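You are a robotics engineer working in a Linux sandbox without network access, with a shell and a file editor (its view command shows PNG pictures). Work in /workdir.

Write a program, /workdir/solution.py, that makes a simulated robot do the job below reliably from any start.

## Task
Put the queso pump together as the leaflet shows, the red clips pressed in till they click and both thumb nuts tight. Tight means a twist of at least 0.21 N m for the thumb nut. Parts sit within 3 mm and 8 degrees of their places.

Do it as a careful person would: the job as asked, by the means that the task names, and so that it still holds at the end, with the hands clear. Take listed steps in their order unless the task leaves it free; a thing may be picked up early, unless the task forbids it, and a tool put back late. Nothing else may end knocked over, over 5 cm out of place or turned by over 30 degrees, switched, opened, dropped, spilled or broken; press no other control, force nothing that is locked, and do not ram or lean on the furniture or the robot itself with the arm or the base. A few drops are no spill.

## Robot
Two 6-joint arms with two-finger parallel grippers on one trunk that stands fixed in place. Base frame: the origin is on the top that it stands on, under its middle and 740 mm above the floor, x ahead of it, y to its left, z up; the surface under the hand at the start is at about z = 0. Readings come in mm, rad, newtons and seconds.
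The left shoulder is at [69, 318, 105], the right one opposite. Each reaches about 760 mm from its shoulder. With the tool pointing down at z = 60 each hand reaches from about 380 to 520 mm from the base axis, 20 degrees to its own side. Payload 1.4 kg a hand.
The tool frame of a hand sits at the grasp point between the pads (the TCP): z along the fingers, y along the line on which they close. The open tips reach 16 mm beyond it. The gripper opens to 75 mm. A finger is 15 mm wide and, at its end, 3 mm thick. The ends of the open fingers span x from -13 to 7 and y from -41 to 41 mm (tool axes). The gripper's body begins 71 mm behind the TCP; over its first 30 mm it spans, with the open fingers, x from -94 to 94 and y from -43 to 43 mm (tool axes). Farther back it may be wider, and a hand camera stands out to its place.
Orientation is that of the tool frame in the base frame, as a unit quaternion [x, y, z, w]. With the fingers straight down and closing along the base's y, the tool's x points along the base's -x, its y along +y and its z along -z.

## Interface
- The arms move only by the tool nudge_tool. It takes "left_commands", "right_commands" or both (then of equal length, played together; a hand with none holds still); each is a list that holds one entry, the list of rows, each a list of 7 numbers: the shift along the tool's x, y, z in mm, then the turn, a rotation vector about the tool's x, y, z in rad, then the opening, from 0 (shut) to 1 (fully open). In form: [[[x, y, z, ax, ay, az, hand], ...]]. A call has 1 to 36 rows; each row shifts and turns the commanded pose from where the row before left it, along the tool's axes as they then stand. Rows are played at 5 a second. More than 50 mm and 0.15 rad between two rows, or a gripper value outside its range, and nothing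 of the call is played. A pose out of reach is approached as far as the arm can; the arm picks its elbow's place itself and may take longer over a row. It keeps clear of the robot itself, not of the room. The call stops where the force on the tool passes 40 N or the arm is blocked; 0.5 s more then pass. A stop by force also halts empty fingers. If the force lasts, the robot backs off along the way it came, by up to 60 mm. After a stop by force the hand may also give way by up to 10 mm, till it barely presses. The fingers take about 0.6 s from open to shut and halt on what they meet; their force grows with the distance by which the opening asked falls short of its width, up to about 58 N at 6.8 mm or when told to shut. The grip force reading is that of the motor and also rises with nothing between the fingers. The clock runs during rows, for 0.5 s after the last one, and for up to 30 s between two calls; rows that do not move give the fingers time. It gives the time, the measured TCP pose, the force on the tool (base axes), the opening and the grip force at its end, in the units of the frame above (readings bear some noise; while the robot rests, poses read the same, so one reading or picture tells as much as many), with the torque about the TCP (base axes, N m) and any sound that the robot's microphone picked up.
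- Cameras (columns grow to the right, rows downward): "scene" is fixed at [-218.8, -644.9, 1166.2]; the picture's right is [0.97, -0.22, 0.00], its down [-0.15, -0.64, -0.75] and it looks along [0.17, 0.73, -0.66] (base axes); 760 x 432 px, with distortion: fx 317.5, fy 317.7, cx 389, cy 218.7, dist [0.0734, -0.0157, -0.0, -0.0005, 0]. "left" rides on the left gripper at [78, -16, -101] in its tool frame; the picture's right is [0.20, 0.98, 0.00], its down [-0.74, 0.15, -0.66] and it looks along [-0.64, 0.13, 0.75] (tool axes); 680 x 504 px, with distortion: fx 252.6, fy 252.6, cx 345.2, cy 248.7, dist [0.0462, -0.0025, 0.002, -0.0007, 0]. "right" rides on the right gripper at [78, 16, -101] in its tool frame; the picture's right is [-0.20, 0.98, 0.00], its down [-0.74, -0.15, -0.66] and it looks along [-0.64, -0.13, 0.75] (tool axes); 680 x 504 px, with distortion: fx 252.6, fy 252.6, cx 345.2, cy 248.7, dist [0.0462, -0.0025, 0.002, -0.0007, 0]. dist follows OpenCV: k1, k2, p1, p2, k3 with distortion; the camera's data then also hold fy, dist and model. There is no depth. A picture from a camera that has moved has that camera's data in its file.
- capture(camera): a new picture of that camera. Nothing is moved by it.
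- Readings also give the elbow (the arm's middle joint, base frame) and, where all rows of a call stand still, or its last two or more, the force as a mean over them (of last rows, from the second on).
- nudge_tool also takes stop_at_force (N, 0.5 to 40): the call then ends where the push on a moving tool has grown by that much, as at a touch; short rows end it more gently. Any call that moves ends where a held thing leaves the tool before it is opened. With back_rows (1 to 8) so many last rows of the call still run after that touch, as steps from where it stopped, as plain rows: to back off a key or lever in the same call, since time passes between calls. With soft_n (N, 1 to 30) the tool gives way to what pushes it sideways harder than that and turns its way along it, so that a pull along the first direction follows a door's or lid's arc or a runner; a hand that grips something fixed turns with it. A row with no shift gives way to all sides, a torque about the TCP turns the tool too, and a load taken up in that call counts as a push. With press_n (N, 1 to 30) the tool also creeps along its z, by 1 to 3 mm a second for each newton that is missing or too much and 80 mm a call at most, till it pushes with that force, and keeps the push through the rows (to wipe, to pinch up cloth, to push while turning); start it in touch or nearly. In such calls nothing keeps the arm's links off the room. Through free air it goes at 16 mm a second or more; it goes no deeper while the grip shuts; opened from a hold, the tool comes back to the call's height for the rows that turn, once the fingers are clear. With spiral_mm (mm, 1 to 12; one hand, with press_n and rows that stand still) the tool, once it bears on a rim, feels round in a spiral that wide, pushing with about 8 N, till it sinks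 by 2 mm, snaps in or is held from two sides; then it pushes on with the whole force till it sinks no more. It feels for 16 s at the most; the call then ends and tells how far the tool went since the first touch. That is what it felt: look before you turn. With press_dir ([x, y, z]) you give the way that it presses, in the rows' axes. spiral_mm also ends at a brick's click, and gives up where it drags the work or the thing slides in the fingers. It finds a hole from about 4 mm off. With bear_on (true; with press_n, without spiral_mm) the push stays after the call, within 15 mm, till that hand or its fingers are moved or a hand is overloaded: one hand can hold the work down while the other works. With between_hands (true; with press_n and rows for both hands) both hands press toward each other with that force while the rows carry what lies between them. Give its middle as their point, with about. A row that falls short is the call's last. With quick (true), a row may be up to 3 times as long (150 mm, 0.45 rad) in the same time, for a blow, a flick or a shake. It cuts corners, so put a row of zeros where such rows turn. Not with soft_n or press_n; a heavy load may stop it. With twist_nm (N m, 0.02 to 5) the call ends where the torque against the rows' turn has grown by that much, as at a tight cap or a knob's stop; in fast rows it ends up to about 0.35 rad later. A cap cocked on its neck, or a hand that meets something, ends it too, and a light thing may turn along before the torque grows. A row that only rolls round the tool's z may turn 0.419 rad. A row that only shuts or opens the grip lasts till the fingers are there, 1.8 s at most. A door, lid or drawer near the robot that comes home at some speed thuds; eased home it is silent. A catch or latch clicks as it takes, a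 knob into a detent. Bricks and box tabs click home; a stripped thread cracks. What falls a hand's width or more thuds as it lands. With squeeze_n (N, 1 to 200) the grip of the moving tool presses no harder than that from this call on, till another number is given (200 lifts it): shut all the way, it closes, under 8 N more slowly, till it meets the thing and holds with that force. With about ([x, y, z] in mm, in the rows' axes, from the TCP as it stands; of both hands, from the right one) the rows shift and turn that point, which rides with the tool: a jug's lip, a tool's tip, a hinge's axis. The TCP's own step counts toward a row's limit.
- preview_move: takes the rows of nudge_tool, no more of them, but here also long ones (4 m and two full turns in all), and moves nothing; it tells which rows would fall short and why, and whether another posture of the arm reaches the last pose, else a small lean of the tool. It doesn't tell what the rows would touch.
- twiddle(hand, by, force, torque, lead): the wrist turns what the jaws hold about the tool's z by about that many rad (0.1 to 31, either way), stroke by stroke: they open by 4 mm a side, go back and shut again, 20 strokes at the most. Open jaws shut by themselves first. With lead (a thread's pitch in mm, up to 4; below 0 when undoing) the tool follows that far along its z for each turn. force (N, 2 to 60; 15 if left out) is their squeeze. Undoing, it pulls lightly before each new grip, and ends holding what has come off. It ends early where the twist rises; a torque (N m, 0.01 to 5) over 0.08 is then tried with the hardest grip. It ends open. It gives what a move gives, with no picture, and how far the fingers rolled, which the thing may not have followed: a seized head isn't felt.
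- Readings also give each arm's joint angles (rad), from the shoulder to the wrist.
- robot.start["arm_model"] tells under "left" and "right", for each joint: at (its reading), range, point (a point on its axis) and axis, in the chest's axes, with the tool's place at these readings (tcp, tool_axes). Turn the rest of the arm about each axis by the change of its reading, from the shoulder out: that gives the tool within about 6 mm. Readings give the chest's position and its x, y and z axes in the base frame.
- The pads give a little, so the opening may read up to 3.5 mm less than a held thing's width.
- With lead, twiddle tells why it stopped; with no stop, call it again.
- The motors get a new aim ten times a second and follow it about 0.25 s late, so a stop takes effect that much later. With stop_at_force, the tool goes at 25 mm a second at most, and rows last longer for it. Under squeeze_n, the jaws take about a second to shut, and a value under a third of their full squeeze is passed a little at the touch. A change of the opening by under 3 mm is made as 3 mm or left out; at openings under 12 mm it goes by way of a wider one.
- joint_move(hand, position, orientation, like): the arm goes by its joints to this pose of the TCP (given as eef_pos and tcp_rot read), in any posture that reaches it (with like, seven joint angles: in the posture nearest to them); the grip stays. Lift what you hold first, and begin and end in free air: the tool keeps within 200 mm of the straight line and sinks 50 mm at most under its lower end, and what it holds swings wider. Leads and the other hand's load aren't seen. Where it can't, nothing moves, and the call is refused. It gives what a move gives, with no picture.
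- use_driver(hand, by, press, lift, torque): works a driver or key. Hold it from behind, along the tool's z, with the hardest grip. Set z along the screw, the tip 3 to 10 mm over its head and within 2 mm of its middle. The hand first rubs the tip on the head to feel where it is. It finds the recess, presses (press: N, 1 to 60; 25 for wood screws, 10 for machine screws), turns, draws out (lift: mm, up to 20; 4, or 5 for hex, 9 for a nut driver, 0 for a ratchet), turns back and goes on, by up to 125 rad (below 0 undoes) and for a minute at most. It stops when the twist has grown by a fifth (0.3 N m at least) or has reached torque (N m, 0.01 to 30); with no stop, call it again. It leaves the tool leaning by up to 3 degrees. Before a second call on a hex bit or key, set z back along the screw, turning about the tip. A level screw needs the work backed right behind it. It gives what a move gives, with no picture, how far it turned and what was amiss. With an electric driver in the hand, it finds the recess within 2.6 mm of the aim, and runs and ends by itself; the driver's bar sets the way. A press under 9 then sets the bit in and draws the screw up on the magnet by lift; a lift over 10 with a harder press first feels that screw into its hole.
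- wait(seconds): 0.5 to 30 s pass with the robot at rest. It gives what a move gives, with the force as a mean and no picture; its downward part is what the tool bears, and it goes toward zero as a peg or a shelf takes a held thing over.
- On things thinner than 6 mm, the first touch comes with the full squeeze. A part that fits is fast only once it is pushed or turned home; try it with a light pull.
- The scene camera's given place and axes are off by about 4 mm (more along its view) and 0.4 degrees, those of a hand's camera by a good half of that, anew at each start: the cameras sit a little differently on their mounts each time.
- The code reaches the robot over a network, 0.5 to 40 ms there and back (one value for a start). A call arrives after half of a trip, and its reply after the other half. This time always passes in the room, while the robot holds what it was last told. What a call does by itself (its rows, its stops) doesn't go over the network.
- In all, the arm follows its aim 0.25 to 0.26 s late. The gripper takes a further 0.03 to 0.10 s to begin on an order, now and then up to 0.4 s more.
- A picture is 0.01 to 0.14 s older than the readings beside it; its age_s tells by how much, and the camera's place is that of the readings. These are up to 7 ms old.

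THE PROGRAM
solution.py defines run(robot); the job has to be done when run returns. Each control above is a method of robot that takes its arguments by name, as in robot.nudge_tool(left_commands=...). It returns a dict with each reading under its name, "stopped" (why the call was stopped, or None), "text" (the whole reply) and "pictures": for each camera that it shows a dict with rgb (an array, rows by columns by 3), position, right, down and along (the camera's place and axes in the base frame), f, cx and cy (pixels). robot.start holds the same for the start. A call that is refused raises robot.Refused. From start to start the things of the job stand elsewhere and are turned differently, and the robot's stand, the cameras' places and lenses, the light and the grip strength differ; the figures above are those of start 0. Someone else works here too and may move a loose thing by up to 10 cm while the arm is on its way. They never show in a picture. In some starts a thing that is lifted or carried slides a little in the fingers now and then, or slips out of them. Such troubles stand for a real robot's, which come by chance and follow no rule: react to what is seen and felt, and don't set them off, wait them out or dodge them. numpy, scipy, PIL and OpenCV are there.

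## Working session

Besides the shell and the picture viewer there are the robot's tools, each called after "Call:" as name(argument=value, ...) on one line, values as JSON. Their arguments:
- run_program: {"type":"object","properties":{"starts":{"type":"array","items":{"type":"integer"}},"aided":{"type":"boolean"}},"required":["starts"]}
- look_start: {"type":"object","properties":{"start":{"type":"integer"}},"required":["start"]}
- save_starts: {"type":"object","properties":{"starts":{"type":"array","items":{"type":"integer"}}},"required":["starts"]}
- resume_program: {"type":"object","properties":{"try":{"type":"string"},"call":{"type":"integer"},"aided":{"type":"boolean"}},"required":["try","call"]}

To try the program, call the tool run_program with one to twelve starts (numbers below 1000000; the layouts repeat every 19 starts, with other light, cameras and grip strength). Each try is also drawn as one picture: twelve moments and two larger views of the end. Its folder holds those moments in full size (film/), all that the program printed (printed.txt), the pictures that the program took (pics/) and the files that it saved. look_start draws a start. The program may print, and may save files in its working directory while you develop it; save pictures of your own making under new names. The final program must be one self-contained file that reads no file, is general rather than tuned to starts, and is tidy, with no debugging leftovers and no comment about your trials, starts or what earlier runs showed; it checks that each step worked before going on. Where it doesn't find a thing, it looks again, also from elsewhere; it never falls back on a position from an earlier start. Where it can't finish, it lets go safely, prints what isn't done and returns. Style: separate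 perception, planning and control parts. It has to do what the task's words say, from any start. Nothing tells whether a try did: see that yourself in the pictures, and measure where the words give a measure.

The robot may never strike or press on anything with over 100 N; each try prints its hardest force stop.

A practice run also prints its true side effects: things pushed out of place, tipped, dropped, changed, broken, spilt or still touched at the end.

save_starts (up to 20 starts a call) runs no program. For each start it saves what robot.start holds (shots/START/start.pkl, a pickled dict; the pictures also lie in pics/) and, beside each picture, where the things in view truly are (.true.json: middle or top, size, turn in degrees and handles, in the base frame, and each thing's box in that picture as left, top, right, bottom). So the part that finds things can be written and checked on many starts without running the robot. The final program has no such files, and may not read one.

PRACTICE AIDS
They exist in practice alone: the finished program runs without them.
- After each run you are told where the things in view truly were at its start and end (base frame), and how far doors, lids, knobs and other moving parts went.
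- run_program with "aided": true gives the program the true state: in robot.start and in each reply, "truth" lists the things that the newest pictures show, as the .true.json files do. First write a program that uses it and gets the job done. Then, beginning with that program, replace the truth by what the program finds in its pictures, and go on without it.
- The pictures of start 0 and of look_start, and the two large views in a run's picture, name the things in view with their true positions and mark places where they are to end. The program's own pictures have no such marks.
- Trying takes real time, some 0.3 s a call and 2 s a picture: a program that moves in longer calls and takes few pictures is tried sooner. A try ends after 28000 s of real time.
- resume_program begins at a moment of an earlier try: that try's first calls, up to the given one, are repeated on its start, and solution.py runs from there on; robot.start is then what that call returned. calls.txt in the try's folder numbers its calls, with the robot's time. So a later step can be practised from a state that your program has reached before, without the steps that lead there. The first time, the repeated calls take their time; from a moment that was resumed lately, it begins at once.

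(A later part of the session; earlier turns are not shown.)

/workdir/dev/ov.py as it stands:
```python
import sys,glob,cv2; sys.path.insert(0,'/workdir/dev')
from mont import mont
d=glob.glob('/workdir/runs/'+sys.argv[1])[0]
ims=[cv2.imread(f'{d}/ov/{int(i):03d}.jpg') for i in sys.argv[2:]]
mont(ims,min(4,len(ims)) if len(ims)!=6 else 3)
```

```bash
cd /workdir; cat src/55_grasping* src/75_touch* src/82_finding*
```

```text
# ----------------------------------------------------------------------------------------------
# Planning: grasps, and places to put a part down and take it anew
# ----------------------------------------------------------------------------------------------

@dataclass(eq=False)
class Reach:
    """An arm at a part: the part's pose, the grasp, and how far the fingers may open there."""
    cost: float
    side: str = None
    pose: np.ndarray = None
    grasp: Grasp = None
    opening: float = None
    seat: int = None
    lift: float = 0.0                # how far above its place the part has to be let go

    @property
    def tool(self):
        return self.pose @ self.grasp.pose


class Reaches:
    """What it costs one arm to have a part in each of some poses with each of some grasps."""

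    FITS = ((14, 4, 2.0, 0.0), (12, 3, 0.8, 0.5), (7, 2, 0.8, 1.2), (5, 1, 0.3, 3.0))   # slack, gap beside and below, cost

    def __init__(self, navigator, kind, poses, grasps, rise, slant=6 * DEG, mounting=False):
        """The arm must also get higher by rise; the fingers' line may leave the level by slant."""
        self.side, self.grasps = navigator.model.side, grasps
        self.poses = poses[:, None] @ kind.symmetries
        tools = self.poses[:, :, None] @ np.array([grasp.pose for grasp in grasps])
        lean, tip = np.pi - tilt_of(tools), np.arcsin(np.abs(tools[..., 2, 1]).clip(0, 1))
        upright = self.poses[..., None, 2, 2] > (0.9 if mounting and not kind.reversible else -2)
        index = np.nonzero((lean < 62 * DEG) & (tip < slant) & upright)
        tools = tools[index]
        postures = np.array([navigator.model.solve(shift(up * way_up(tools)) @ tools) for up in (0, rise / 2, rise)])
        costs = (np.array([grasp.cost + mounting * grasp.mounting_cost for grasp in grasps])[index[2]]
                 + (lean[index] / (24 * DEG if mounting else 45 * DEG)) ** 3 + (tip[index] / (20 * DEG)) ** 2
                 + 0.04 / np.maximum(navigator.model.room(postures).min(0), 0.03))
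        self.index, self.postures = index, postures[-1]
        widths = np.array([grasp.width for grasp in grasps])[index[2]]
        waiting = navigator.in_reach(postures).all(0)
        self.costs, self.openings = np.full(lean.shape, np.inf), np.zeros(lean.shape)
        for slack, beside, below, cost in self.FITS:
            for width in np.unique(widths[waiting]):
                free = waiting & (widths == width)
                for height in postures[::2]:
                    free[free] = navigator.free(height[free], width + slack, beside, below)
                waiting &= ~free
                found = tuple(axis[free] for axis in index)
                self.costs[found], self.openings[found] = costs[free] + cost, width + slack

    def by_pose(self, onward):
        """For each pose the least cost, given what each grasp costs from there on."""
        return (self.costs.min(1) + onward).min(1, initial=np.inf)

    def by_grasp(self, onward):
        """For each grasp the least cost, given what each pose costs from there on."""
        return (self.costs.min(1) + np.reshape(onward, (-1, 1))).min(0, initial=np.inf)

    def cheapest(self, onward=0.0, arm=None, count=25):
        """The cheapest reaches; onward is added to the table of costs, as is the arm's way there."""
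        costs = self.costs + onward
        if arm and arm.side == self.side:
            costs = costs + np.minimum(self.ways(arm.aim), 0.4)
        elif arm:
            costs = costs + 0.8
        order = np.argsort(costs, axis=None)[:count]
        return [Reach(costs[index], self.side, self.poses[index[:2]], self.grasps[index[2]], self.openings[index], index[0])
                for index in zip(*np.unravel_index(order, costs.shape)) if np.isfinite(costs[index])]

    def ways(self, joints):
        ways = np.zeros(self.costs.shape)
        ways[self.index] = 1.5 * np.nan_to_num(np.abs(self.postures - joints).max(1))
        return ways


class Planner:
    """Finds the cheapest chain of grasps that brings a part of one kind to an open seat."""

    REGRASP = 3.0
    GOOD_ENOUGH = 6.0
    LIFTS = (0.0, 2.0, 4.5)

    def __init__(self, site, navigators, kind):
        self.site, self.navigators, self.kind = site, navigators, kind
        self.open_seats, self.terrain = site.open_seats(kind), next(iter(navigators.values())).terrain

    def at_seats(self, side, grasps, lift=0.0):
        seats = shift(lift * Z) @ np.array([self.site.seat(self.kind, index) for index in self.open_seats])
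        return Reaches(self.navigators[side], self.kind, seats, grasps, self.kind.entry + 10 - lift, mounting=True)

    def at_stops(self, side, grasps, lift=0.0):
        return Reaches(self.navigators[side], self.kind, shift(lift * Z) @ self.stops, grasps, 25)

    def spots(self):
        """Roomy places on the board, spread over what the arms reach with ease."""
        centre = place_of(self.site.board)[:2]
        places = Grid(centre - (260, 320), centre + (60, 320), 10.0).places.reshape(-1, 2)
        room = np.zeros(len(places))
        for radius in range(25, 110, 15):
            room[self.terrain.height_near(places, radius) < BOARD_TOP + 3] = radius
        room[self.site.inside_board(places) < 45] = 0
        radii = np.array([norm(places - navigator.model.foot[:2, 3], axis=1) for navigator in self.navigators.values()])
        spots = []
        for wanted in [*np.abs(radii - 260), *np.abs(radii - 340), *np.abs(radii - 300), radii.max(0), radii.max(0)]:
            worth = np.where(room >= 40, room - 0.4 * wanted, -np.inf)
            if np.isfinite(worth.max()):
                spots.append(places[worth.argmax()])
                room[norm(places - spots[-1], axis=1) < 70] = 0
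        return spots

    @cached_property
    def stops(self):
        """The poses in which the part may be put down on its way."""
        turns = self.kind.lying(30 * DEG)
        poses = np.vstack([self.kind.laid(turns, spot, BOARD_TOP) for spot in self.spots()] + [np.zeros((0, 4, 4))])
        return poses[self.terrain.clears(apply(poses, self.kind.skin), 8, -2)]

    @cached_property
    def mounting(self):
        """For each arm, what it costs to put the part in with each grasp."""
        return {side: self.at_seats(side, self.kind.grasps).by_grasp(0) for side in self.navigators}

    @cached_property
    def by_stops(self):
        """The cost still to come at each stop, and with each grasp of each arm."""
        tables = {side: self.at_stops(side, self.kind.grasps) for side in self.navigators}
        holding = dict(self.mounting)
        for _ in range(4):
            lying = self.REGRASP + np.min([tables[side].by_pose(holding[side]) for side in tables], axis=0)
            holding = {side: np.minimum(holding[side], tables[side].by_grasp(lying)) for side in tables}
        return lying, holding

    def picks(self, pose, sides, working):
        """The best ways to take the part where it lies."""
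        tables = [Reaches(self.navigators[side], self.kind, self.kind.tidied(pose)[None], self.kind.grasps, 25, 40 * DEG)
                  for side in sides or self.navigators]
        reaches = [reach for table in tables for reach in table.cheapest(self.mounting[table.side], working)]
        if not any(reach.cost < self.GOOD_ENOUGH for reach in reaches) and len(self.stops):
            reaches = [reach for table in tables for reach in table.cheapest(self.by_stops[1][table.side], working)]
        return reaches

    def places(self, arm, grasp, to_seat=True):
        """Where best to take the part that an arm holds: to a seat, or to a stop."""
        def lowered(reaches, lift, seats):
            return [replace(reach, cost=reach.cost + lift / 2, pose=shift(-lift * Z) @ reach.pose,
                            seat=seats and seats[reach.seat], lift=lift) for reach in reaches]

        reaches = []
        for lift in self.LIFTS if to_seat else ():
            reaches += lowered(self.at_seats(arm.side, [grasp], lift).cheapest(), lift, self.open_seats)
        if not any(reach.cost < self.GOOD_ENOUGH for reach in reaches) and len(self.stops):
            onward = np.minimum(self.by_stops[0], 50)[:, None, None]
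            for lift in self.LIFTS:
                reaches += lowered(self.at_stops(arm.side, [grasp], lift).cheapest(onward), lift, None)
        return sorted(reaches, key=lambda reach: reach.cost)

    def stroke(self, seat, working):
        """The best stroke for a nut: an arm, its opening, and the tool's poses in clockwise order."""
        best, grasps = (np.inf,), [grasp for grasp in self.kind.grasps if not grasp.cost]
        for side, navigator in self.navigators.items():
            table = Reaches(navigator, self.kind, (seat @ shift(2 * Z))[None], grasps, 24, mounting=True)
            count = len(self.kind.symmetries)
            for length in range(2, count // 2 + 2):
                runs = (np.arange(count)[:, None] - np.arange(length)) % count
                costs = table.costs[0, runs].max(1) + 24 / (length - 1) + 0.5 * (side != working.side)
                first, which = np.unravel_index(costs.argmin(), costs.shape)
                if costs[first, which] < best[0]:
                    best = (costs[first, which], side, table.openings[0, runs[first], which].min(),
                            table.poses[0, runs[first]] @ grasps[which].pose)
        if len(best) == 1:
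            raise Setback('no hand can turn it')
        return best[1:]
# ----------------------------------------------------------------------------------------------
# Control: the last millimetres
# ----------------------------------------------------------------------------------------------

def line_of(arm, tool, direction, heights):
    """The postures that have the tool at some heights above a pose."""
    postures = arm.model.solve(shift(np.outer(heights, direction)) @ tool)
    if (arm.model.room(postures) <= 0).any():
        raise Setback(f'a pose is out of the {arm.side} arm\'s reach')
    return postures


def land(arm, tool, height):
    """Comes down on a pose from a height, again if it is missed; gives the miss that is left."""
    trim = np.zeros(6)
    for start in (height, 12, 12):
        postures = line_of(arm, tool, way_up(tool), np.linspace(start, 0, 5))
        arm.follow(postures[:1] + trim, 0.3)
        arm.follow(postures + trim, 0.11, rest=1)
        miss = apply(arm.tool, FINGERTIP) - apply(tool, FINGERTIP)
        if norm(miss[:2]) < 2.2 and abs(miss[2]) < 1.2:
            break
        trim += np.clip(postures[-1] - arm.joints, -0.012, 0.012)
    return miss


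class RunUp:
    """Comes down on a pose the same way each time, so that friction leaves the same miss.

    Every joint is given a way of its own to go, also those that the descent hardly needs.
    """

    LEAST = np.array([0.014, 0.012, 0.012, 0.025, 0.03, 0.03])
    SPEED = 0.06

    def __init__(self, arm, tool, direction):
        self.arm, self.direction, self.trim = arm, direction, np.zeros(6)
        at, below = line_of(arm, tool, direction, (0, -6))
        self.offset = np.copysign(np.maximum(np.abs(at - below) * 14 / 6, self.LEAST), at - below)

    def start(self, tool):
        posture = line_of(self.arm, tool, self.direction, [0])[0] + self.trim + self.offset
        return np.clip(posture, self.arm.model.low + self.arm.model.errors[:6], self.arm.model.high + self.arm.model.errors[:6])

    def to(self, tool, beyond=0.0):
        """Stops at the pose, and learns from the miss, or goes on through it."""
        postures = line_of(self.arm, tool, self.direction, np.linspace(0, -beyond, 4))
        self.arm.follow([self.start(tool)], 0.25)
        self.arm.follow(postures + self.trim, self.SPEED, rest=2)
        if not beyond:
            self.trim += postures[0] - self.arm.joints

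    def down(self, tool, depth, speed=0.12):
        """Goes on from where it is to a depth below the pose."""
        reached = (place_of(tool) - place_of(self.arm.model.tool(self.arm.aim - self.trim))) @ self.direction
        self.arm.follow(line_of(self.arm, tool, self.direction, -np.linspace(reached, depth, 6)) + self.trim, speed, rest=1)

    def insert(self, tool, gap, way):
        """Goes down from a pose, over a gap and on into a fit; tells how far it has got into that."""
        def sunk():
            return (place_of(tool) - place_of(self.arm.tool)) @ self.direction - gap

        for depth in [depth for depth in (8, 15, 25, 35, 45) if depth < way - 1 or depth == 8] + [way + 2]:
            if depth == 8:
                self.to(tool, gap + depth)
            else:
                self.down(tool, gap + depth)
            for radius in (3, 5, 7):
                if sunk() < min(depth - 3, way - 2.5):
                    self.wiggle(radius)
            if sunk() < depth - 6.5:
                break
        return sunk()

    def wiggle(self, radius):
        """Circles once round the present aim, so that a part which bears on a rim can slip in."""
        centre = self.arm.aim
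        angles = np.linspace(0, 3 * np.pi, 19)[1:]
        circle = lifted(ring(1, angles), 0) * radius * np.minimum(1, np.minimum(angles, angles[-1] - angles) / 1.5)[:, None]
        self.arm.play(centre + circle @ np.linalg.inv(jacobian(centre))[:, 3:].T, rest=1)


def strain_for(arm, force, point):
    """How much farther the joints must be commanded for the hand to push with a force at a point."""
    lever = point - place_of(arm.tool)
    return jacobian(arm.joints).T @ np.r_[np.cross(lever, force), force] / 1000 / STIFFNESS


def press(arm, direction, point, most):
    """Pushes ever harder at a point till a click is heard, and eases off; tells whether it was."""
    rest, start = arm.aim, place_of(arm.tool)
    for force in np.arange(6, most + 1, 4):
        if has_clicked(arm) or (place_of(arm.tool) - start) @ direction > 9:
            break
        arm.follow([rest + strain_for(arm, force * direction, point)], 0.1, rest=1)
    arm.follow([rest], 0.2)
    return has_clicked(arm)


def has_clicked(arm):
    return 'snap' in arm.sounds or 'click' in arm.sounds


class Screwing:
    """Turns a nut stroke by stroke.  While it runs, the fingers slip before its thread can strip."""

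    RUNNING_SQUEEZE = 28.0
    MET, TIGHT = 0.19, 0.48           # twists in N m as they read, with the wrist's friction

    def __init__(self, arm, tools, opening, axis):
        self.arm, self.opening, self.axis = arm, opening, axis
        self.postures = arm.model.solve(tools)
        self.sunk = arm.model.solve(shift(np.outer(np.linspace(0, -2, len(tools)), axis[:3, 2])) @ tools)
        self.span = np.abs(turn_of(tools[1:] @ inverse(tools[:-1])) @ axis[:3, 2]).sum()

    @property
    def twist(self):
        """With which the hand turns the nut clockwise."""
        lever = (place_of(self.arm.tool) - place_of(self.axis)) / 1000
        return (self.arm.torque + np.cross(lever, self.arm.force)) @ self.axis[:3, 2]

    def take(self, squeeze):
        self.arm.grip(0, squeeze)
        if not 24 < self.arm.width < 33:
            raise Setback(f'the fingers shut to {self.arm.width:.0f} mm beside the nut')

    def go_back(self):
        self.arm.grip(self.opening)
        reached = norm(self.postures - self.arm.aim, axis=1).argmin()
        self.arm.follow(self.postures[reached::-1], 1.15)

    def stroke(self):
        """Turns the nut through the whole span; tells whether it has come to bear on something."""
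        self.take(self.RUNNING_SQUEEZE)
        try:
            self.arm.follow(self.sunk, 1.15)
            met = self.twist > self.MET
        except Slipped:
            met = True
        self.go_back()
        return met

    def screw(self, turns):
        """Goes on for so many turns at most; tells whether the nut got tight."""
        return any(self.stroke() and self.tighten() for _ in range(int(turns * 2 * np.pi / self.span) + 1))

    def tighten(self):
        """Goes on in short steps with the hardest grip; tells whether the twist got high enough."""
        self.take(200)
        lengths, twists = np.linspace(0, self.span, len(self.postures)), [0]
        for angle in np.arange(0.03, min(self.span, 0.8), 0.03):
            self.arm.play(along(self.postures, lengths, [angle]), rest=1)
            twists.append(self.twist)
            if min(twists[-2:]) > self.TIGHT - 0.12 and twists[-1] > self.TIGHT:
                break
        self.go_back()
        return max(twists) > self.TIGHT
# ----------------------------------------------------------------------------------------------
# Job: finding things
# ----------------------------------------------------------------------------------------------

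def find_board(robot):
    """The board's rough pose, from the scene camera."""
    board = search_board([Picture(robot.start['pictures']['scene'])])
    if board is None:
        board = search_board([Picture(robot.capture(camera='scene')['pictures']['scene'])])
    if board is None:
        raise Setback('the board is not in view')
    return board


def survey(crew):
    """Finds the housing and the parts, and calibrates the arms that are near them."""
    site, pictures, middle = crew.site, [], crew.site.board[1, 3]
    for side in sorted(FOOT, key=lambda side: abs(FOOT[side][1] - middle)):
        if not crew.ready or abs(FOOT[side][1] - middle) < 480:
            pictures += calibrate(crew, crew.arms[side])
    site.heaps, site.surveyed = find_cloth(pictures, site), True
    mosaic = Mosaic(pictures, site, site.area)
    for kind in (TUBE, COVER, RETAINER, ROTOR, BUSH, CLIP, NUT, ROLLER):
        search_parts(kind, len(kind.seats), mosaic, site)
    for kind in STEPS:
        while len(site.loose(kind)) < len(kind.seats) and hunt(crew, kind, None, pictures, 4):
            pass


def calibrate(crew, arm):
    """Takes pictures of the board and the housing with one arm, and fits that arm's errors."""
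    site, calibration, first = crew.site, Calibration(arm.model), not crew.ready
    crew.park()
    crew.rise(arm)
    arm.anchor()
    navigator = crew.navigator(arm)
    pictures = crew.pictures_from(arm, fan_of_views(navigator, site.board))
    picture, fit = search_housing(pictures, site.board)
    for spot in apply(site.board, [(-130, 0, 80), (-130, -170, 80), (-130, 170, 80)]):
        if not fit:
            pictures += crew.pictures_from(arm, varied(views_of(navigator, spot, (280, 340)), [arm.aim], 3))
            picture, fit = search_housing(pictures[-3:], site.board)
    if not fit:
        raise Setback('the housing is not in view')
    if first:
        site.housing = shift((*place_of(fit.pose)[:2], BOARD_TOP)) @ turn(Z, yaw_of(fit.pose))
    calibration.landmark(HOUSING, site.housing, (0.03, 0.03, *LEVEL[2:]) if first else FIXED)
    calibration.add(HOUSING, picture, fit)
    calibration.solve()
    calibration.use_housing(pictures)
    views = views_of(navigator, apply(calibration.poses[HOUSING], RACE_TOP * Z))
    pictures += crew.pictures_from(arm, varied(views, [arm.aim], 9))
    calibration.use_housing(pictures)
    site.housing = calibration.poses[HOUSING]
    if first:
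        site.board = search_board(pictures)
        if site.board is None:
            raise Setback('the board is not in view')
        site.board = fit_edges(BOARD, site.board, pictures, LEVEL, (8, 6, 4, 3, 2), site.furniture).pose
        overhangs = site.inside_board(apply(site.housing, HOUSING.corners)).min() < -20
        calibration.spreads[HOUSING] = (0.03, 0.03, 0.2, 30, 30, 3) if overhangs else LEVEL
    calibration.landmark(BOARD, site.board, LEVEL if first else FIXED)
    for _ in range(3):
        calibration.use_board(pictures, site.furniture)
    site.housing, site.board = calibration.poses[HOUSING], calibration.poses[BOARD]
    arm.trust_command()
    crew.ready.append(arm)
    return pictures


def find_housing_again(crew):
    """Looks from high up for the housing, which has been moved."""
    site, arm = crew.site, crew.working
    site.surveyed, pictures = False, []
    try:
        for distances in ((250, 300), (300, 360)):
            views = views_of(crew.navigator(arm), apply(site.housing, RACE_TOP * Z), distances)
            pictures += crew.pictures_from(arm, varied(views, [arm.aim], 3))
            _, fit = search_housing(pictures, site.board)
            if fit:
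                level = shift((*place_of(fit.pose)[:2], site.housing[2, 3])) @ turn(Z, yaw_of(fit.pose))
                return site.move_housing(fit_edges(HOUSING, level, pictures, (0.01, 0.01, 0.2, 30, 30, 1)).pose)
    finally:
        site.surveyed = True
    raise Setback('the housing is not in view')


def hunt(crew, kind, last_seen, pictures, rounds=8):
    """Looks for one more part, near where it was last seen and then all over; tells whether it is found."""
    site, known = crew.site, len(crew.site.parts)
    places = Grid(*site.area, 20.0).places.reshape(-1, 2)
    places = np.c_[places, site.surface(places) + 10]
    places = places[crew.navigator(crew.working).terrain.height_near(places, 5) < places[:, 2] + 40]
    worth = 1.0 * (np.min([norm(places - FOOT[arm.side], axis=1) for arm in crew.ready], 0) < 580)
    if last_seen is not None:
        worth *= 0.05 + np.exp(-0.5 * (norm(places[:, :2] - last_seen[:2], axis=1) / 80) ** 2)
    neighbours = norm(places[:, None, :2] - places[:, :2], axis=2) < 60

    def count_in(new):
        for picture in new:
            worth[picture.shows(places, site.furniture) & (norm(places - picture.eye, axis=1) < 400)] *= 0.4

    count_in(pictures)
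    for _ in range(rounds):
        for _ in range(3):
            near = neighbours[(neighbours @ worth).argmax()]
            new = crew.look_at(places[near & (worth >= np.median(worth[near]))], [picture.eye for picture in pictures[-2:]])
            pictures += new
            worth[near] *= 0.6
            count_in(new)
        search_parts(kind, 1, Mosaic(pictures, site, site.area), site)
        if len(site.parts) > known:
            return True
    return False
```

```bash
cd /workdir; cat src/25_parts* src/48_tracking* src/58_views* src/00_head*; ls runs | tail -30
```

```text
# ----------------------------------------------------------------------------------------------
# The pump's parts: how each can lie, where it is held and where it goes
# ----------------------------------------------------------------------------------------------

DOWN = turn(Y, np.pi)


@dataclass(eq=False)
class Grasp:
    """A pose of the tool in a part's frame, the width held, and how unwelcome the grasp is."""
    pose: np.ndarray
    width: float
    cost: float = 0.0
    mounting_cost: float = 0.0       # on top of that, for putting the part in with it


def grasps(spot, width, leans, beyond, yaw=0.0, roll=0.0, cost=0.0, mounting_cost=0.0):
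    """Grasps whose fingers close on a spot along y, turned by yaw and roll, and lean about that line.

    The fingertips reach past the spot by one of the lengths in beyond, the first being best.
    """
    return [Grasp(shift(spot) @ turn(Z, yaw * DEG) @ turn(X, roll * DEG) @ turn(Y, lean * DEG) @ DOWN @ shift(reach * Z - FINGERTIP),
                  width, cost + 0.3 * rank, mounting_cost)
            for lean in leans for rank, reach in enumerate(beyond)]


@dataclass(eq=False)
class Kind:
    """A kind of part.  Its frame lies at the middle of its underside as it is put in."""
    name: str
    body: Body
    mark: tuple                      # a colour, the outlines that have it from above, their height
    seats: np.ndarray                # its poses in the housing's frame
    entry: float                     # how far above its seat it first meets what guides it
    grasps: list
    alike: int = 1                   # in how many turns about its z it is the same; 0: in all
    reversible: bool = False         # whether it may go in either way up
    rests: tuple = (np.eye(4),)      # the ways in which it can lie on a level top
    twins: tuple = ()                # turns about its middle after which it looks much the same
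    squeeze: float = 30.0

    @cached_property
    def symmetries(self):
        turns = turn(Z, around(self.alike or 24))
        over = shift(self.body.middle) @ turn(Y, np.pi) @ shift(-self.body.middle)
        return np.vstack([turns, over @ turns]) if self.reversible else turns

    @cached_property
    def skin(self):
        return self.body.skin(6.0)

    @property
    def large(self):
        return self.body.radius > 60

    def laid(self, turns, centre, height):
        """Poses with these turns, the part's middle over a centre and its lowest point at a height."""
        poses = turns @ shift(-self.body.middle)
        lowest = apply(poses, self.body.corners)[..., 2].min(-1)
        return shift(np.multiply.outer(height - lowest, Z) + (*centre[:2], 0)) @ poses

    def lying(self, step):
        """All the turns in which the part can rest, a step of yaw apart."""
        turns = []
        for rest in self.rests:
            alike = self.alike if abs(rest[2, 2]) > 0.5 else 2 if self.reversible else 1
            turns.append(turn(Z, np.arange(0, 2 * np.pi / alike - 1e-6, step) if alike else np.zeros(1)) @ rest)
        return np.vstack(turns)

    def tumbled(self, step):
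        """Turns that cover every way in which the part may lean, about a step apart."""
        steepest = np.pi / 2 if self.reversible else np.pi if len(self.rests) > 1 else np.pi / 3
        spins = turn(Z, np.arange(0, 2 * np.pi / self.alike - 1e-6, step) if self.alike else np.zeros(1))
        return np.vstack([turn(Z, way) @ turn(Y, lean) @ spins for lean in np.arange(step, steepest + 0.1, step)
                          for way in around(round(2 * np.pi * np.sin(lean) / step))])

    def rests_flat(self, pose):
        return any(abs(pose[2, :3] @ rest[2, :3]) > 0.999 if self.alike else abs(abs(pose[2, 2]) - abs(rest[2, 2])) < 1e-3 + 0.03 * (abs(rest[2, 2]) < 0.5)
                   for rest in self.rests)

    def lowest(self, pose):
        """The middle of the end that points down."""
        return 2 * self.body.middle * Z * (pose[2, 2] < 0)

    def nearest_alike(self, pose, other):
        """Of the poses that are the same as one for this part, that which is turned most like another."""
        poses = pose @ self.symmetries
        pose = poses[np.sum(poses[:, :3, :3] * other[:3, :3], axis=(1, 2)).argmax()]
        return pose if self.alike else pose @ turn(Z, yaw_of(inverse(pose) @ other))

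    def tidied(self, pose):
        """The same pose, with a round part spun so that its y is level."""
        if self.alike or abs(pose[2, 2]) > 0.9995:
            return pose
        return pose @ turn(Z, np.arctan2(-pose[2, 1], -pose[2, 0]))


def seats_at(height, places=((0, 0),)):
    return shift(lifted(places, height))


def disc(radius):
    return [ring(radius, around(16))]


UPRIGHT, ON_SIDE, UPSIDE_DOWN = np.eye(4), turn(Y, np.pi / 2), turn(Y, np.pi)
SLIGHT, STEEP, ALL_ROUND = range(-40, 41, 10), range(-50, 51, 10), range(-180, 180, 10)

BUSH = Kind('bush', ring_body(17.75, 8.3, 9), ('golden', disc(17), 9), seats_at(FLOOR), SHAFT_TOP - FLOOR,
            grasps((0, 0, 4.5), 35, SLIGHT, (2.5, 1, -0.5, -2)), alike=0, reversible=True)
ROTOR = Kind('rotor', rotor_body(), ('black', disc(29), 6), seats_at(49), SHAFT_TOP - 49,
             grasps((0, 0, 22), 48.4, SLIGHT, (6, 2), yaw=45), alike=4, squeeze=40.0)
ROLLER = Kind('roller', ring_body(9.6, 3.25, 20), ('white', disc(10), 17), seats_at(54, PINS), 29,
              grasps((0, 0, 12), 19.2, range(-140, 141, 10), (4.5, 2.5)) + grasps((0, 0, 15), 19.2, STEEP, (2, 0), cost=1.5),
              alike=0, reversible=True, rests=(UPRIGHT, ON_SIDE))
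RETAINER = Kind('retainer', retainer_body(), ('blue', disc(20), 8), seats_at(74), SHAFT_TOP - 74,
                [grasp for yaw in range(0, 90, 15) for grasp in grasps((0, 0, 15), 23, SLIGHT, (4,), yaw)], alike=4)
TUBE = Kind('tube', tube_body(), ('golden', [solid[:, :2] for solid in tube_body().solids], 7), seats_at(LEDGE), RACE_TOP - LEDGE,
            [grasp for y in (TUBE_BEND, -TUBE_BEND) for yaw in (0, 180) for x in (-108, -111, -60, -15)
             for grasp in grasps((x, y, 7), 14, SLIGHT, (4.5, 2.5), yaw)], squeeze=40.0)
CLIP = Kind('clip', clip_body(), ('red', disc(16), 10), seats_at(LEDGE, [(SLOT_X, TUBE_BEND), (SLOT_X, -TUBE_BEND)]), RACE_TOP - LEDGE,
            grasps((0, 0, 24), 32, ALL_ROUND, (3, 1, -1, -2.5), mounting_cost=8) + grasps((0, 0, 27), 12, ALL_ROUND, (5,), yaw=90)
            + [grasp for roll in (90, -90) for grasp in grasps((0, 0, 16.5), 33, range(40, 141, 10), (3, 1, -1), roll=roll)], alike=2,
            rests=(UPRIGHT, ON_SIDE, UPSIDE_DOWN, turn(X, np.pi / 2)), twins=tuple(turn(X, around(4)[1:])))
COVER = Kind('cover', cover_body(), ('black', [rectangle(-6, 6, -23, 23)], 38), seats_at(RACE_TOP), STUD_TOP - POST_TOP,
             [grasp for yaw, width in ((0, 46.8), (90, 10.8), (180, 46.8), (270, 10.8))
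              for grasp in grasps((0, 0, 38), width, range(-30, 31, 10), (5,), yaw)], squeeze=45.0)
NUT = Kind('nut', nut_body(), ('black or golden', disc(15), 14), seats_at(POST_TOP + 4, [(0, POST_Y), (0, -POST_Y)]), STUD_TOP - POST_TOP - 4,
           grasps((0, 0, 11.5), 29.5, ALL_ROUND, (4.5, 2.5)) + grasps((0, 0, 13.5), 29.5, STEEP, (2, 0), cost=1.5),
           alike=0, rests=(UPRIGHT, ON_SIDE, UPSIDE_DOWN), twins=(UPSIDE_DOWN,))
THREAD, PITCH = 6.5, 1.0             # a nut slips over the rest of its stud
STEPS = (BUSH, ROTOR, ROLLER, RETAINER, TUBE, CLIP, COVER, NUT)
# ----------------------------------------------------------------------------------------------
# Perception: following things that have been found
# ----------------------------------------------------------------------------------------------

def follow_housing(picture, site, held=()):
    """The housing's pose as a picture shows it.  If it has been moved, the site is told."""
    screens = [(part.kind.body, part.pose) for part in site.parts] + list(held)
    start = slide_onto_edges(HOUSING, site.housing, picture, 6, screens)
    fit = fit_edges(HOUSING, start, [picture], (0.004, 0.004, 0.02, 3, 3, 0.8), (4, 3, 2, 2), screens, prior=site.housing)
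    if fit.length < 300:
        return site.housing
    if fit.support < 0.5:
        raise Astray('the housing is not where it was')
    step = step_between(site.housing, fit.pose, 70 * Z) * (0, 0, 1, 1, 1, 0)
    if norm(step * (0, 0, 80, 1, 1, 0)) > 1.0:
        site.move_housing(moved(site.housing, step, place_of(site.housing)))
    return fit.pose


def register(picture, site, held=()):
    """Puts a picture's camera where the housing in it says; gives the way back to the arm's frame."""
    back = follow_housing(picture, site, held)
    back = back @ inverse(site.housing)
    picture.pose, picture.tool = inverse(back) @ picture.pose, inverse(back) @ picture.tool
    picture.from_world = inverse(picture.pose)
    return back


def follow_rotor(pictures, site, held=()):
    """Corrects the pose of the mounted rotor within its play; its rollers go along."""
    rotor = next(part for part in site.parts if part.kind is ROTOR)
    screens = site.screens(rotor.middle, rotor) + list(held)
    fit = fit_edges(ROTOR.body, rotor.pose, pictures, (0.002, 0.002, 0.02, 0.25, 0.25, 0.1), (3, 2, 2), screens)
    if fit.support > 0.4:
        for part in site.parts:
            if part.kind is ROLLER and part.seat is not None:
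                part.pose = fit.pose @ inverse(rotor.pose) @ part.pose
        rotor.pose = fit.pose


def follow_part(part, pictures, site, twins=False):
    """Corrects the pose of a loose part from pictures; tells whether the last one still shows it."""
    kind, screens = part.kind, site.screens(part.middle, part)
    start = likeliest(kind.body, part.pose[None], pictures, (7.5, 7.5, 0), screens)[0]
    fit = fit_edges(kind.body, start, pictures, (0.06, 0.06, 0.1, 3, 3, 1.5), (5, 4, 3, 2, 2), screens)
    if twins:
        fit = truest_twin(kind, fit, pictures, screens)
    fit = at_rest(kind, fit, pictures, screens, site) or above_ground(kind, fit, pictures, screens, site)
    last = fit_edges(kind.body, fit.pose, pictures[-1:], (0.03, 0.03, 0.03, 2, 2, 1), (4, 3, 2), screens)
    there = fit.support > 0.56 and (last.support > 0.45 or last.length < 40)
    if there:
        part.pose = fit.pose
    return there


def follow_held(kind, grasp, picture):
    """The grasp as a picture shows it, which differs if the part has slid; None if it's gone."""
    pose = picture.tool @ inverse(grasp.pose)
    stayed = fit_edges(kind.body, pose, [picture], (0.006, 0.006, 0.006, 0.3, 0.3, 0.3), (3, 2, 2))
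    best = fit_edges(kind.body, pose, [picture], (0.05, 0.15, 0.05, 3, 1, 3), (6, 4, 3, 2, 2), axes=picture.tool)
    if best.support < 0.65:
        pinch = apply(picture.tool, 10 * Z)
        tried = np.array([moved(pose, np.r_[angle * picture.tool[:3, 1], 0, 0, 0], pinch)
                          for angle in np.arange(-60, 61, 4 if kind.large else 10) * DEG])
        fits = [fit_edges(kind.body, start, [picture], (0.05, 0.15, 0.05, 3, 1, 3), (4, 3, 2, 2), axes=picture.tool)
                for start in likeliest(kind.body, tried, [picture], (9, 9, 0))]
        best = max(fits + [best], key=lambda fit: fit.merit)
    if stayed.support > best.support - 0.06:
        best = stayed
    return Grasp(inverse(best.pose) @ picture.tool, grasp.width, 0.0, grasp.mounting_cost) if best.support > 0.42 else None


def first_held(reach, kind, picture):
    """The grasp just after the fingers have shut, when the part still has its old height."""
    planned, found = inverse(reach.grasp.pose), inverse(picture.tool) @ reach.pose
    step = step_between(planned, found, kind.body.middle) * (0, 1, 0, 1, 0, 1)
    pose = picture.tool @ moved(planned, step, apply(planned, kind.body.middle))
    fit = fit_edges(kind.body, pose, [picture], (0.012, 0.012, 0.05, 2, 2, 0.5), (5, 4, 3, 2, 2))
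    return Grasp(inverse(fit.pose if fit.support > 0.5 else pose) @ picture.tool, reach.grasp.width, 0.0, reach.grasp.mounting_cost)


def fit_at_seat(part, seat, pictures, site):
    """The fit of a part that has been put in: in its seat, or wherever it has stuck on the way."""
    kind, screens = part.kind, site.screens(part.middle, part)
    higher = shift(np.outer(np.arange(0, kind.entry + 5, 2.5), site.housing[:3, 2])) @ seat
    fits = [fit_edges(kind.body, start, pictures, (0.03, 0.03, 0.06, 0.7, 0.7, 1.5), (4, 3, 2, 2), screens)
            for start in [part.pose, *likeliest(kind.body, higher, pictures, (1.5, 1.5, 0), screens, 2)]]
    return max(fits, key=lambda fit: fit.support + 0.08 * (fit is fits[0]))
# ----------------------------------------------------------------------------------------------
# Planning: views
# ----------------------------------------------------------------------------------------------

def fan_of_views(navigator, board):
    """Postures in which a camera sweeps the board, once rolled to each side."""
    foot = navigator.model.foot
    low, high = np.clip(np.arctan2(board[1, 3] + np.array([-330, 330]) - foot[1, 3], 130), -65 * DEG, 65 * DEG)
    swings = np.linspace(high, low, int(np.ceil((high - low) / (33 * DEG))) + 1)
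    sweeps = [turn(Z, swings[::way]) @ shift((240, 0, 200)) @ turn(Y, -14 * DEG) @ turn(Z, way * np.pi / 2) @ DOWN
              for way in (1, -1)]
    return usable(navigator, foot @ np.vstack(sweeps))


def usable(navigator, tools):
    postures = navigator.model.solve(tools)
    postures = postures[navigator.in_reach(postures, 0.08)]
    return postures[navigator.free(postures, FULL_OPENING, navigator.TRANSIT + 4)]


def views_of(navigator, target, distances=(190, 250)):
    """Postures from which the camera has a point in the clear part of its picture."""
    turns = [turn(Z, around(12)) @ turn(Y, pitch * DEG) @ turn(X, roll * DEG) @ DOWN
             for pitch in (-35, -20, -5, 10, 25) for roll in (-25, 0, 25)]
    postures = np.zeros((0, 6))
    for aside in (0, 20, -20, 35, -35):
        if len(postures) < 25:
            sights = place_of(navigator.model.mount) + np.outer(distances, apply(turn(X, aside * DEG) @ turn(Y, -15 * DEG), Z))
            tools = shift(target) @ np.vstack(turns)[:, None] @ shift(-sights)
            postures = np.vstack([postures, usable(navigator, tools.reshape(-1, 4, 4))])
    return postures


def varied(postures, known, count):
    """Postures that differ as much as can be from the known ones and each other, as a short tour."""
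    chosen, tour = list(known), [known[-1]]
    for _ in range(min(count, len(postures))):
        gaps = [norm((postures - other) * (1, 1, 1, 1, 1, 0.35), axis=1) for other in chosen]
        chosen.append(postures[np.min(gaps, 0).argmax()])
    waiting = chosen[len(known):]
    while waiting:
        tour.append(waiting.pop(np.argmin([np.abs(other - tour[-1]).max() for other in waiting])))
    return tour[1:]


def next_view(navigator, here, points, screens, eyes=(), facing=Z):
    """A posture near the present one that shows the points on a face, from a side that the eyes lack."""
    model, target = navigator.model, points.mean(0)
    postures = views_of(navigator, target, (150, 190, 240, 320))
    toward = place_of(model.tool(postures) @ model.camera) - target
    costs = 0.5 * np.abs(postures - here).max(1) + norm(toward, axis=1) / 150 + 4 * np.maximum(0.75 - np.abs(unit(toward) @ facing), 0)
    for eye in eyes:
        costs += 5 * np.maximum(0.6 - norm(unit(toward) - unit(eye - target), axis=1), 0)
    best = (np.inf, None)
    for index in np.argsort(costs)[:60]:
        if costs[index] < best[0]:
            hidden = 1 - Picture.imagined(model, postures[index]).shows(points, screens).mean()
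            best = min(best, (costs[index] + 5 * hidden, postures[index]), key=lambda pair: pair[0])
    return best
"""Puts the queso pump together with two soft arms and their hand cameras.

Lengths are in mm, angles in rad, and a pose is a 4 x 4 matrix.  The parts of the program:

  Geometry    poses.
  Shapes      the pump's parts, the furniture and the hand, as convex solids with their edges.
  Kinematics  where an arm truly is, given its readings, and how to get it somewhere.
  Perception  finds things in pictures and fits their edges; calibrates the arms on the housing.
  Planning    chooses grasps, places to turn a part over, views and paths that touch nothing.
  Control     plays paths on the soft joints, grips and presses.
  Job         the leaflet's steps, each one checked before the next.
"""
from copy import copy
from dataclasses import dataclass, field, replace
from functools import cached_property, lru_cache

import cv2
import numpy as np
from numpy.linalg import norm
from scipy.spatial import ConvexHull
from scipy.spatial.transform import Rotation

DEG = np.pi / 180


class Setback(Exception):
    """A step did not work out; the message says what was seen or felt."""


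class Astray(Setback):
    """The housing is no longer where it was."""


class Slipped(Setback):
    """The robot has felt a held thing leave the fingers."""


class Lost(Exception):
    """The job cannot be finished."""
016_start19
016_start21
016_start22
016_start23
016_start26
016_start27
016_start28
016_start29
016_start32
016_start33
016_start35
016_start36
019_start1
019_start12
019_start5
019_start7
020_start36
021_start1
021_start5
021_start7
022_start38
022_start40
022_start42
022_start45
022_start48
022_start49
022_start51
022_start54
022_start67
022_start68
```

```bash
cd /workdir; for s in 19 21 22 23 26 27 28 29 32 33 35 36; do echo "== $s"; grep '!!' runs/016_start$s/log.txt | cut -c1-170 | head -24; done
```

```text
== 19
[211 355s] !! roller: it is not where it was
[430 720s] !! clip: the left arm was stopped: fell short
[433 722s] !! the left arm was stopped: fell short
[437 726s] !! the left arm was stopped: fell short
[440 728s] !! the left arm was stopped: fell short
[440 728s] !! clip: it is not where it was
[443 730s] !! the left arm was stopped: fell short
[446 733s] !! the left arm was stopped: fell short
[468 762s] !! clip: the left arm was stopped: fell short
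[472 766s] !! the left arm was stopped: fell short
[699 1218s] !! nut: the fingers stop 8 mm from their place
[714 1244s] !! nut: the fingers stop 10 mm from their place
[742 1296s] !! nut: it is not where it was
[774 1346s] !! nut: it is not where it was
[928 1670s] !! done: the pump is together and both nuts are tight
== 21
[384 703s] !! clip: it sticks 12 mm above its seat
[699 1307s] !! nut: the left arm was stopped: fell short
[699 1307s] !! nut: no grasp reaches it, and it cannot be pushed
[704 1319s] !! nut: no grasp reaches it, and it cannot be pushed
[708 1329s] !! nut: no grasp reaches it, and it cannot be pushed
[712 1340s] !! nut: no grasp reaches it, and it cannot be pushed
[716 1349s] !! nut: no grasp reaches it, and it cannot be pushed
[720 1360s] !! nut: no grasp reaches it, and it cannot be pushed
[724 1370s] !! nut: no grasp reaches it, and it cannot be pushed
[728 1380s] !! nut: no grasp reaches it, and it cannot be pushed
[732 1391s] !! nut: no grasp reaches it, and it cannot be pushed
[736 1401s] !! nut: no grasp reaches it, and it cannot be pushed
[740 1412s] !! nut: no grasp reaches it, and it cannot be pushed
[744 1422s] !! nut: no grasp reaches it, and it cannot be pushed
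[748 1432s] !! nut: no grasp reaches it, and it cannot be pushed
[752 1442s] !! nut: no grasp reaches it, and it cannot be pushed
[756 1452s] !! nut: no grasp reaches it, and it cannot be pushed
[760 1462s] !! nut: no grasp reaches it, and it cannot be pushed
[760 1462s] !! the nut could not be put in
[761 1470s] !! not done: nut
== 22
[716 1366s] !! done: the pump is together and both nuts are tight
== 23
[38 72s] !! the housing is not in view
[39 80s] !! not done: bush, rotor, roller, retainer, tube, clip, cover, nut
== 26
[476 900s] !! clip: the fingers stop 8 mm from their place
[827 1613s] !! done: the pump is together and both nuts are tight
== 27
[280 475s] !! tube: it does not show between the fingers
[282 476s] !! tube: it does not show between the fingers
[284 477s] !! tube: it does not show between the fingers
[294 490s] !! tube: it is not where it was
[318 519s] !! tube: it has slipped in the fingers
[416 682s] !! clip: it sticks 15 mm above its seat
[438 719s] !! clip: it sticks 15 mm above its seat
[494 818s] !! clip: it sticks 15 mm above its seat
[808 1458s] !! done: the pump is together and both nuts are tight
== 28
[61 127s] !! bush: it sticks 13 mm above its seat
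[120 220s] !! roller: it is not where it was
[431 735s] !! clip: it has slipped in the fingers
[445 755s] !! clip: it is not where it was
[546 938s] !! cover: it sticks 5 mm above its seat
[574 1001s] !! cover: it sticks 6 mm above its seat
[743 1366s] !! nut: the fingers stop 5 mm from their place
[774 1418s] !! nut: it sticks 6 mm above its seat
[876 1682s] !! done: the pump is together and both nuts are tight
== 29
[364 619s] !! clip: it is not where it was
[403 740s] !! clip: it is not where it was
[413 761s] !! clip: it is not where it was
[423 783s] !! clip: it is not where it was
[433 804s] !! clip: it is not where it was
[443 825s] !! clip: it is not where it was
[453 845s] !! clip: it is not where it was
[463 866s] !! clip: it is not where it was
[473 886s] !! clip: it is not where it was
[483 907s] !! clip: it is not where it was
[493 927s] !! clip: it is not where it was
[503 948s] !! clip: it is not where it was
[513 968s] !! clip: it is not where it was
[523 989s] !! clip: it is not where it was
[533 1009s] !! clip: it is not where it was
[543 1030s] !! clip: it is not where it was
[553 1050s] !! clip: it is not where it was
[553 1050s] !! the clip could not be put in
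[554 1053s] !! not done: clip, cover, nut
== 32
[370 637s] !! clip: the left arm was stopped: fell short
[396 686s] !! clip: the left arm was stopped: fell short
[396 686s] !! clip: no grasp reaches it, and it cannot be pushed
[402 697s] !! the left arm was stopped: fell short
[420 737s] !! the left arm was stopped: fell short
[425 747s] !! clip: it is not where it was
[443 800s] !! clip: it is not where it was
[447 817s] !! clip: it is not where it was
[452 831s] !! clip: it is not where it was
[462 858s] !! clip: it is not where it was
[476 883s] !! clip: it is not where it was
[480 894s] !! clip: it is not where it was
[484 904s] !! the left arm was stopped: fell short
[486 907s] !! clip: it is not where it was
[491 919s] !! clip: it is not where it was
[496 934s] !! clip: it is not where it was
[506 961s] !! clip: it is not where it was
[520 986s] !! clip: it is not where it was
[524 998s] !! clip: it is not where it was
[543 1048s] !! clip: it is not where it was
[543 1048s] !! the clip could not be put in
[544 1061s] !! not done: clip, cover, nut
== 33
[198 355s] !! roller: the fingers shut to 0 mm instead of 19
[203 362s] !! roller: it is not where it was
[415 712s] !! clip: the left arm was stopped: fell short
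[419 714s] !! the left arm was stopped: fell short
[423 717s] !! clip: the left arm was stopped: fell short
[427 720s] !! the left arm was stopped: fell short
[431 723s] !! clip: the left arm was stopped: fell short
[435 726s] !! the left arm was stopped: fell short
[438 729s] !! clip: the left arm was stopped: fell short
[442 732s] !! the left arm was stopped: fell short
[445 734s] !! clip: the left arm was stopped: fell short
[449 737s] !! the left arm was stopped: fell short
[452 740s] !! clip: the left arm was stopped: fell short
[456 742s] !! the left arm was stopped: fell short
[459 745s] !! clip: the left arm was stopped: fell short
[463 747s] !! the left arm was stopped: fell short
[466 750s] !! clip: the left arm was stopped: fell short
[470 753s] !! the left arm was stopped: fell short
[474 756s] !! clip: the left arm was stopped: fell short
[478 758s] !! the left arm was stopped: fell short
[482 761s] !! clip: the left arm was stopped: fell short
[486 763s] !! the left arm was stopped: fell short
[489 766s] !! clip: the left arm was stopped: fell short
[493 768s] !! the left arm was stopped: fell short
== 35
[79 172s] !! the left arm was stopped: fell short
[96 219s] !! the left arm was stopped: fell short
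== 36
[151 264s] !! roller: it does not show in its seat
[181 315s] !! roller: it is no longer in line with its seat
[213 365s] !! roller: it does not show in its seat
[254 434s] !! roller: it does not show in its seat
[301 516s] !! roller: it does not show in its seat
[319 557s] !! roller: it is not where it was
[334 581s] !! roller: it is not where it was
[347 606s] !! roller: it is not where it was
[400 725s] !! roller: it is not where it was
[410 740s] !! roller: it is not where it was
[431 773s] !! roller: it is not where it was
[495 875s] !! roller: it does not show in its seat
[506 898s] !! roller: it is not where it was
[548 982s] !! roller: it is not where it was
[575 1024s] !! roller: it is not where it was
[590 1048s] !! roller: it is not where it was
[657 1189s] !! roller: it is not where it was
[657 1189s] !! the roller could not be put in
[658 1191s] !! not done: roller, retainer, tube, clip, cover, nut
```

```bash
cd /workdir; awk -F'[][ ]' '$2>=268 && $2<=330' runs/016_start27/log.txt | cut -c1-200; python3 dev/ov.py 016_start27 63 64 65 66 67 68 69 70 71 72 73 74
```

```text
[268 457s]   housing 0.89/1899 [ 0.2 -0.3 -0. ] [-0.   0.1 -0. ]deg
[268 457s]   housing 0.88/1920 [-0.1  0.1  0.3] [-0.1 -0.1  0. ]deg
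[268 457s]  at seat retainer 0.79 [ 0.2 -0.   0.9] [-0.1 -0.1  0.4]deg ['ov62', 'ov63']
[268 457s] DONE retainer
[268 457s] choose tube left cost 0.8 seat 0 w 14/28 at [396. 486.  31.] lean 0
[270 462s]  follow_part tube True 0.92/591 0.91/591 [431.6 563.8  20. ] tilt 0 ov64
[270 462s] choose tube left cost 0.5 seat 0 w 14/28 at [391. 488.  31.] lean 0
[276 472s]  land miss [-0.5  0.7 -3.2]
[278 473s]  first_held 0.14/495 [ 1.   0.  -2.9] [-0.   0.5  0. ]deg w 12.7 ov65
[280 475s]  follow_held 0.13/471 0.17/437 None w 12.7 ov66
[280 475s] !! tube: it does not show between the fingers
[282 476s]  follow_held 0.13/472 0.12/410 None w 12.7 ov67
[282 476s] !! tube: it does not show between the fingers
[284 477s]  follow_held 0.12/469 0.11/424 None w 12.7 ov68
[284 477s] !! tube: it does not show between the fingers
[285 478s] places 56 left cost 3.4 seat None w 14/28 at [157. 483.  27.] lean 0
[288 483s]  follow_held 0.16/447 0.13/461 None w 12.7 ov69
[292 488s] choose tube left cost 0.4 seat 0 w 14/28 at [157. 482.  30.] lean 0
[294 490s]  follow_part tube False 0.37/545 0.42/555 [229.  528.9  19. ] tilt 0 ov70
[294 490s] !! tube: it is not where it was
[301 499s] hunt tube [229. 529.  19.] True [160. 572.  16.]
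[302 499s] choose tube left cost 1.3 seat 0 w 14/26 at [ 87. 525.  19.] lean 7
[306 506s]  follow_part tube True 0.42/2490 0.54/1117 [159.  573.1  15.5] tilt 7 ov71
[306 506s] inspected tube ['ov72', 'ov73']
[307 506s] choose tube left cost 1.9 seat 0 w 14/28 at [ 88. 528.  20.] lean 7
[309 510s]  follow_part tube True 0.80/3080 0.90/581 [159.  573.1  18.1] tilt 7 ov74
[310 510s] choose tube left cost 0.5 seat 0 w 14/28 at [ 86. 526.  21.] lean 7
[312 514s]  land miss [-2.  -0.7 -0.3]
[314 516s]  first_held 0.92/470 [-1.8 -1.6  0.2] [0.2 0.1 0.7]deg w 13.0 ov75
[316 518s]  follow_held 0.95/471 0.95/471 [ 0.1  0.2 -0.1] [ 0.1  0.  -0.1]deg w 13.0 ov76
[316 518s] places 3 left cost 0.2 seat 0 w 14/28 at [235. 384.  88.] lean 0
[318 519s]   reply stopped in row 4 (left hand): the held thing left the tool; the commanded pose is now the measured one {}
[318 519s] !! tube: it has slipped in the fingers
[326 528s] hunt tube [219. 575. 109.] True [149. 571.  18.]
[327 528s] choose tube left cost 0.8 seat 0 w 14/28 at [ 76. 524.  20.] lean 7
```

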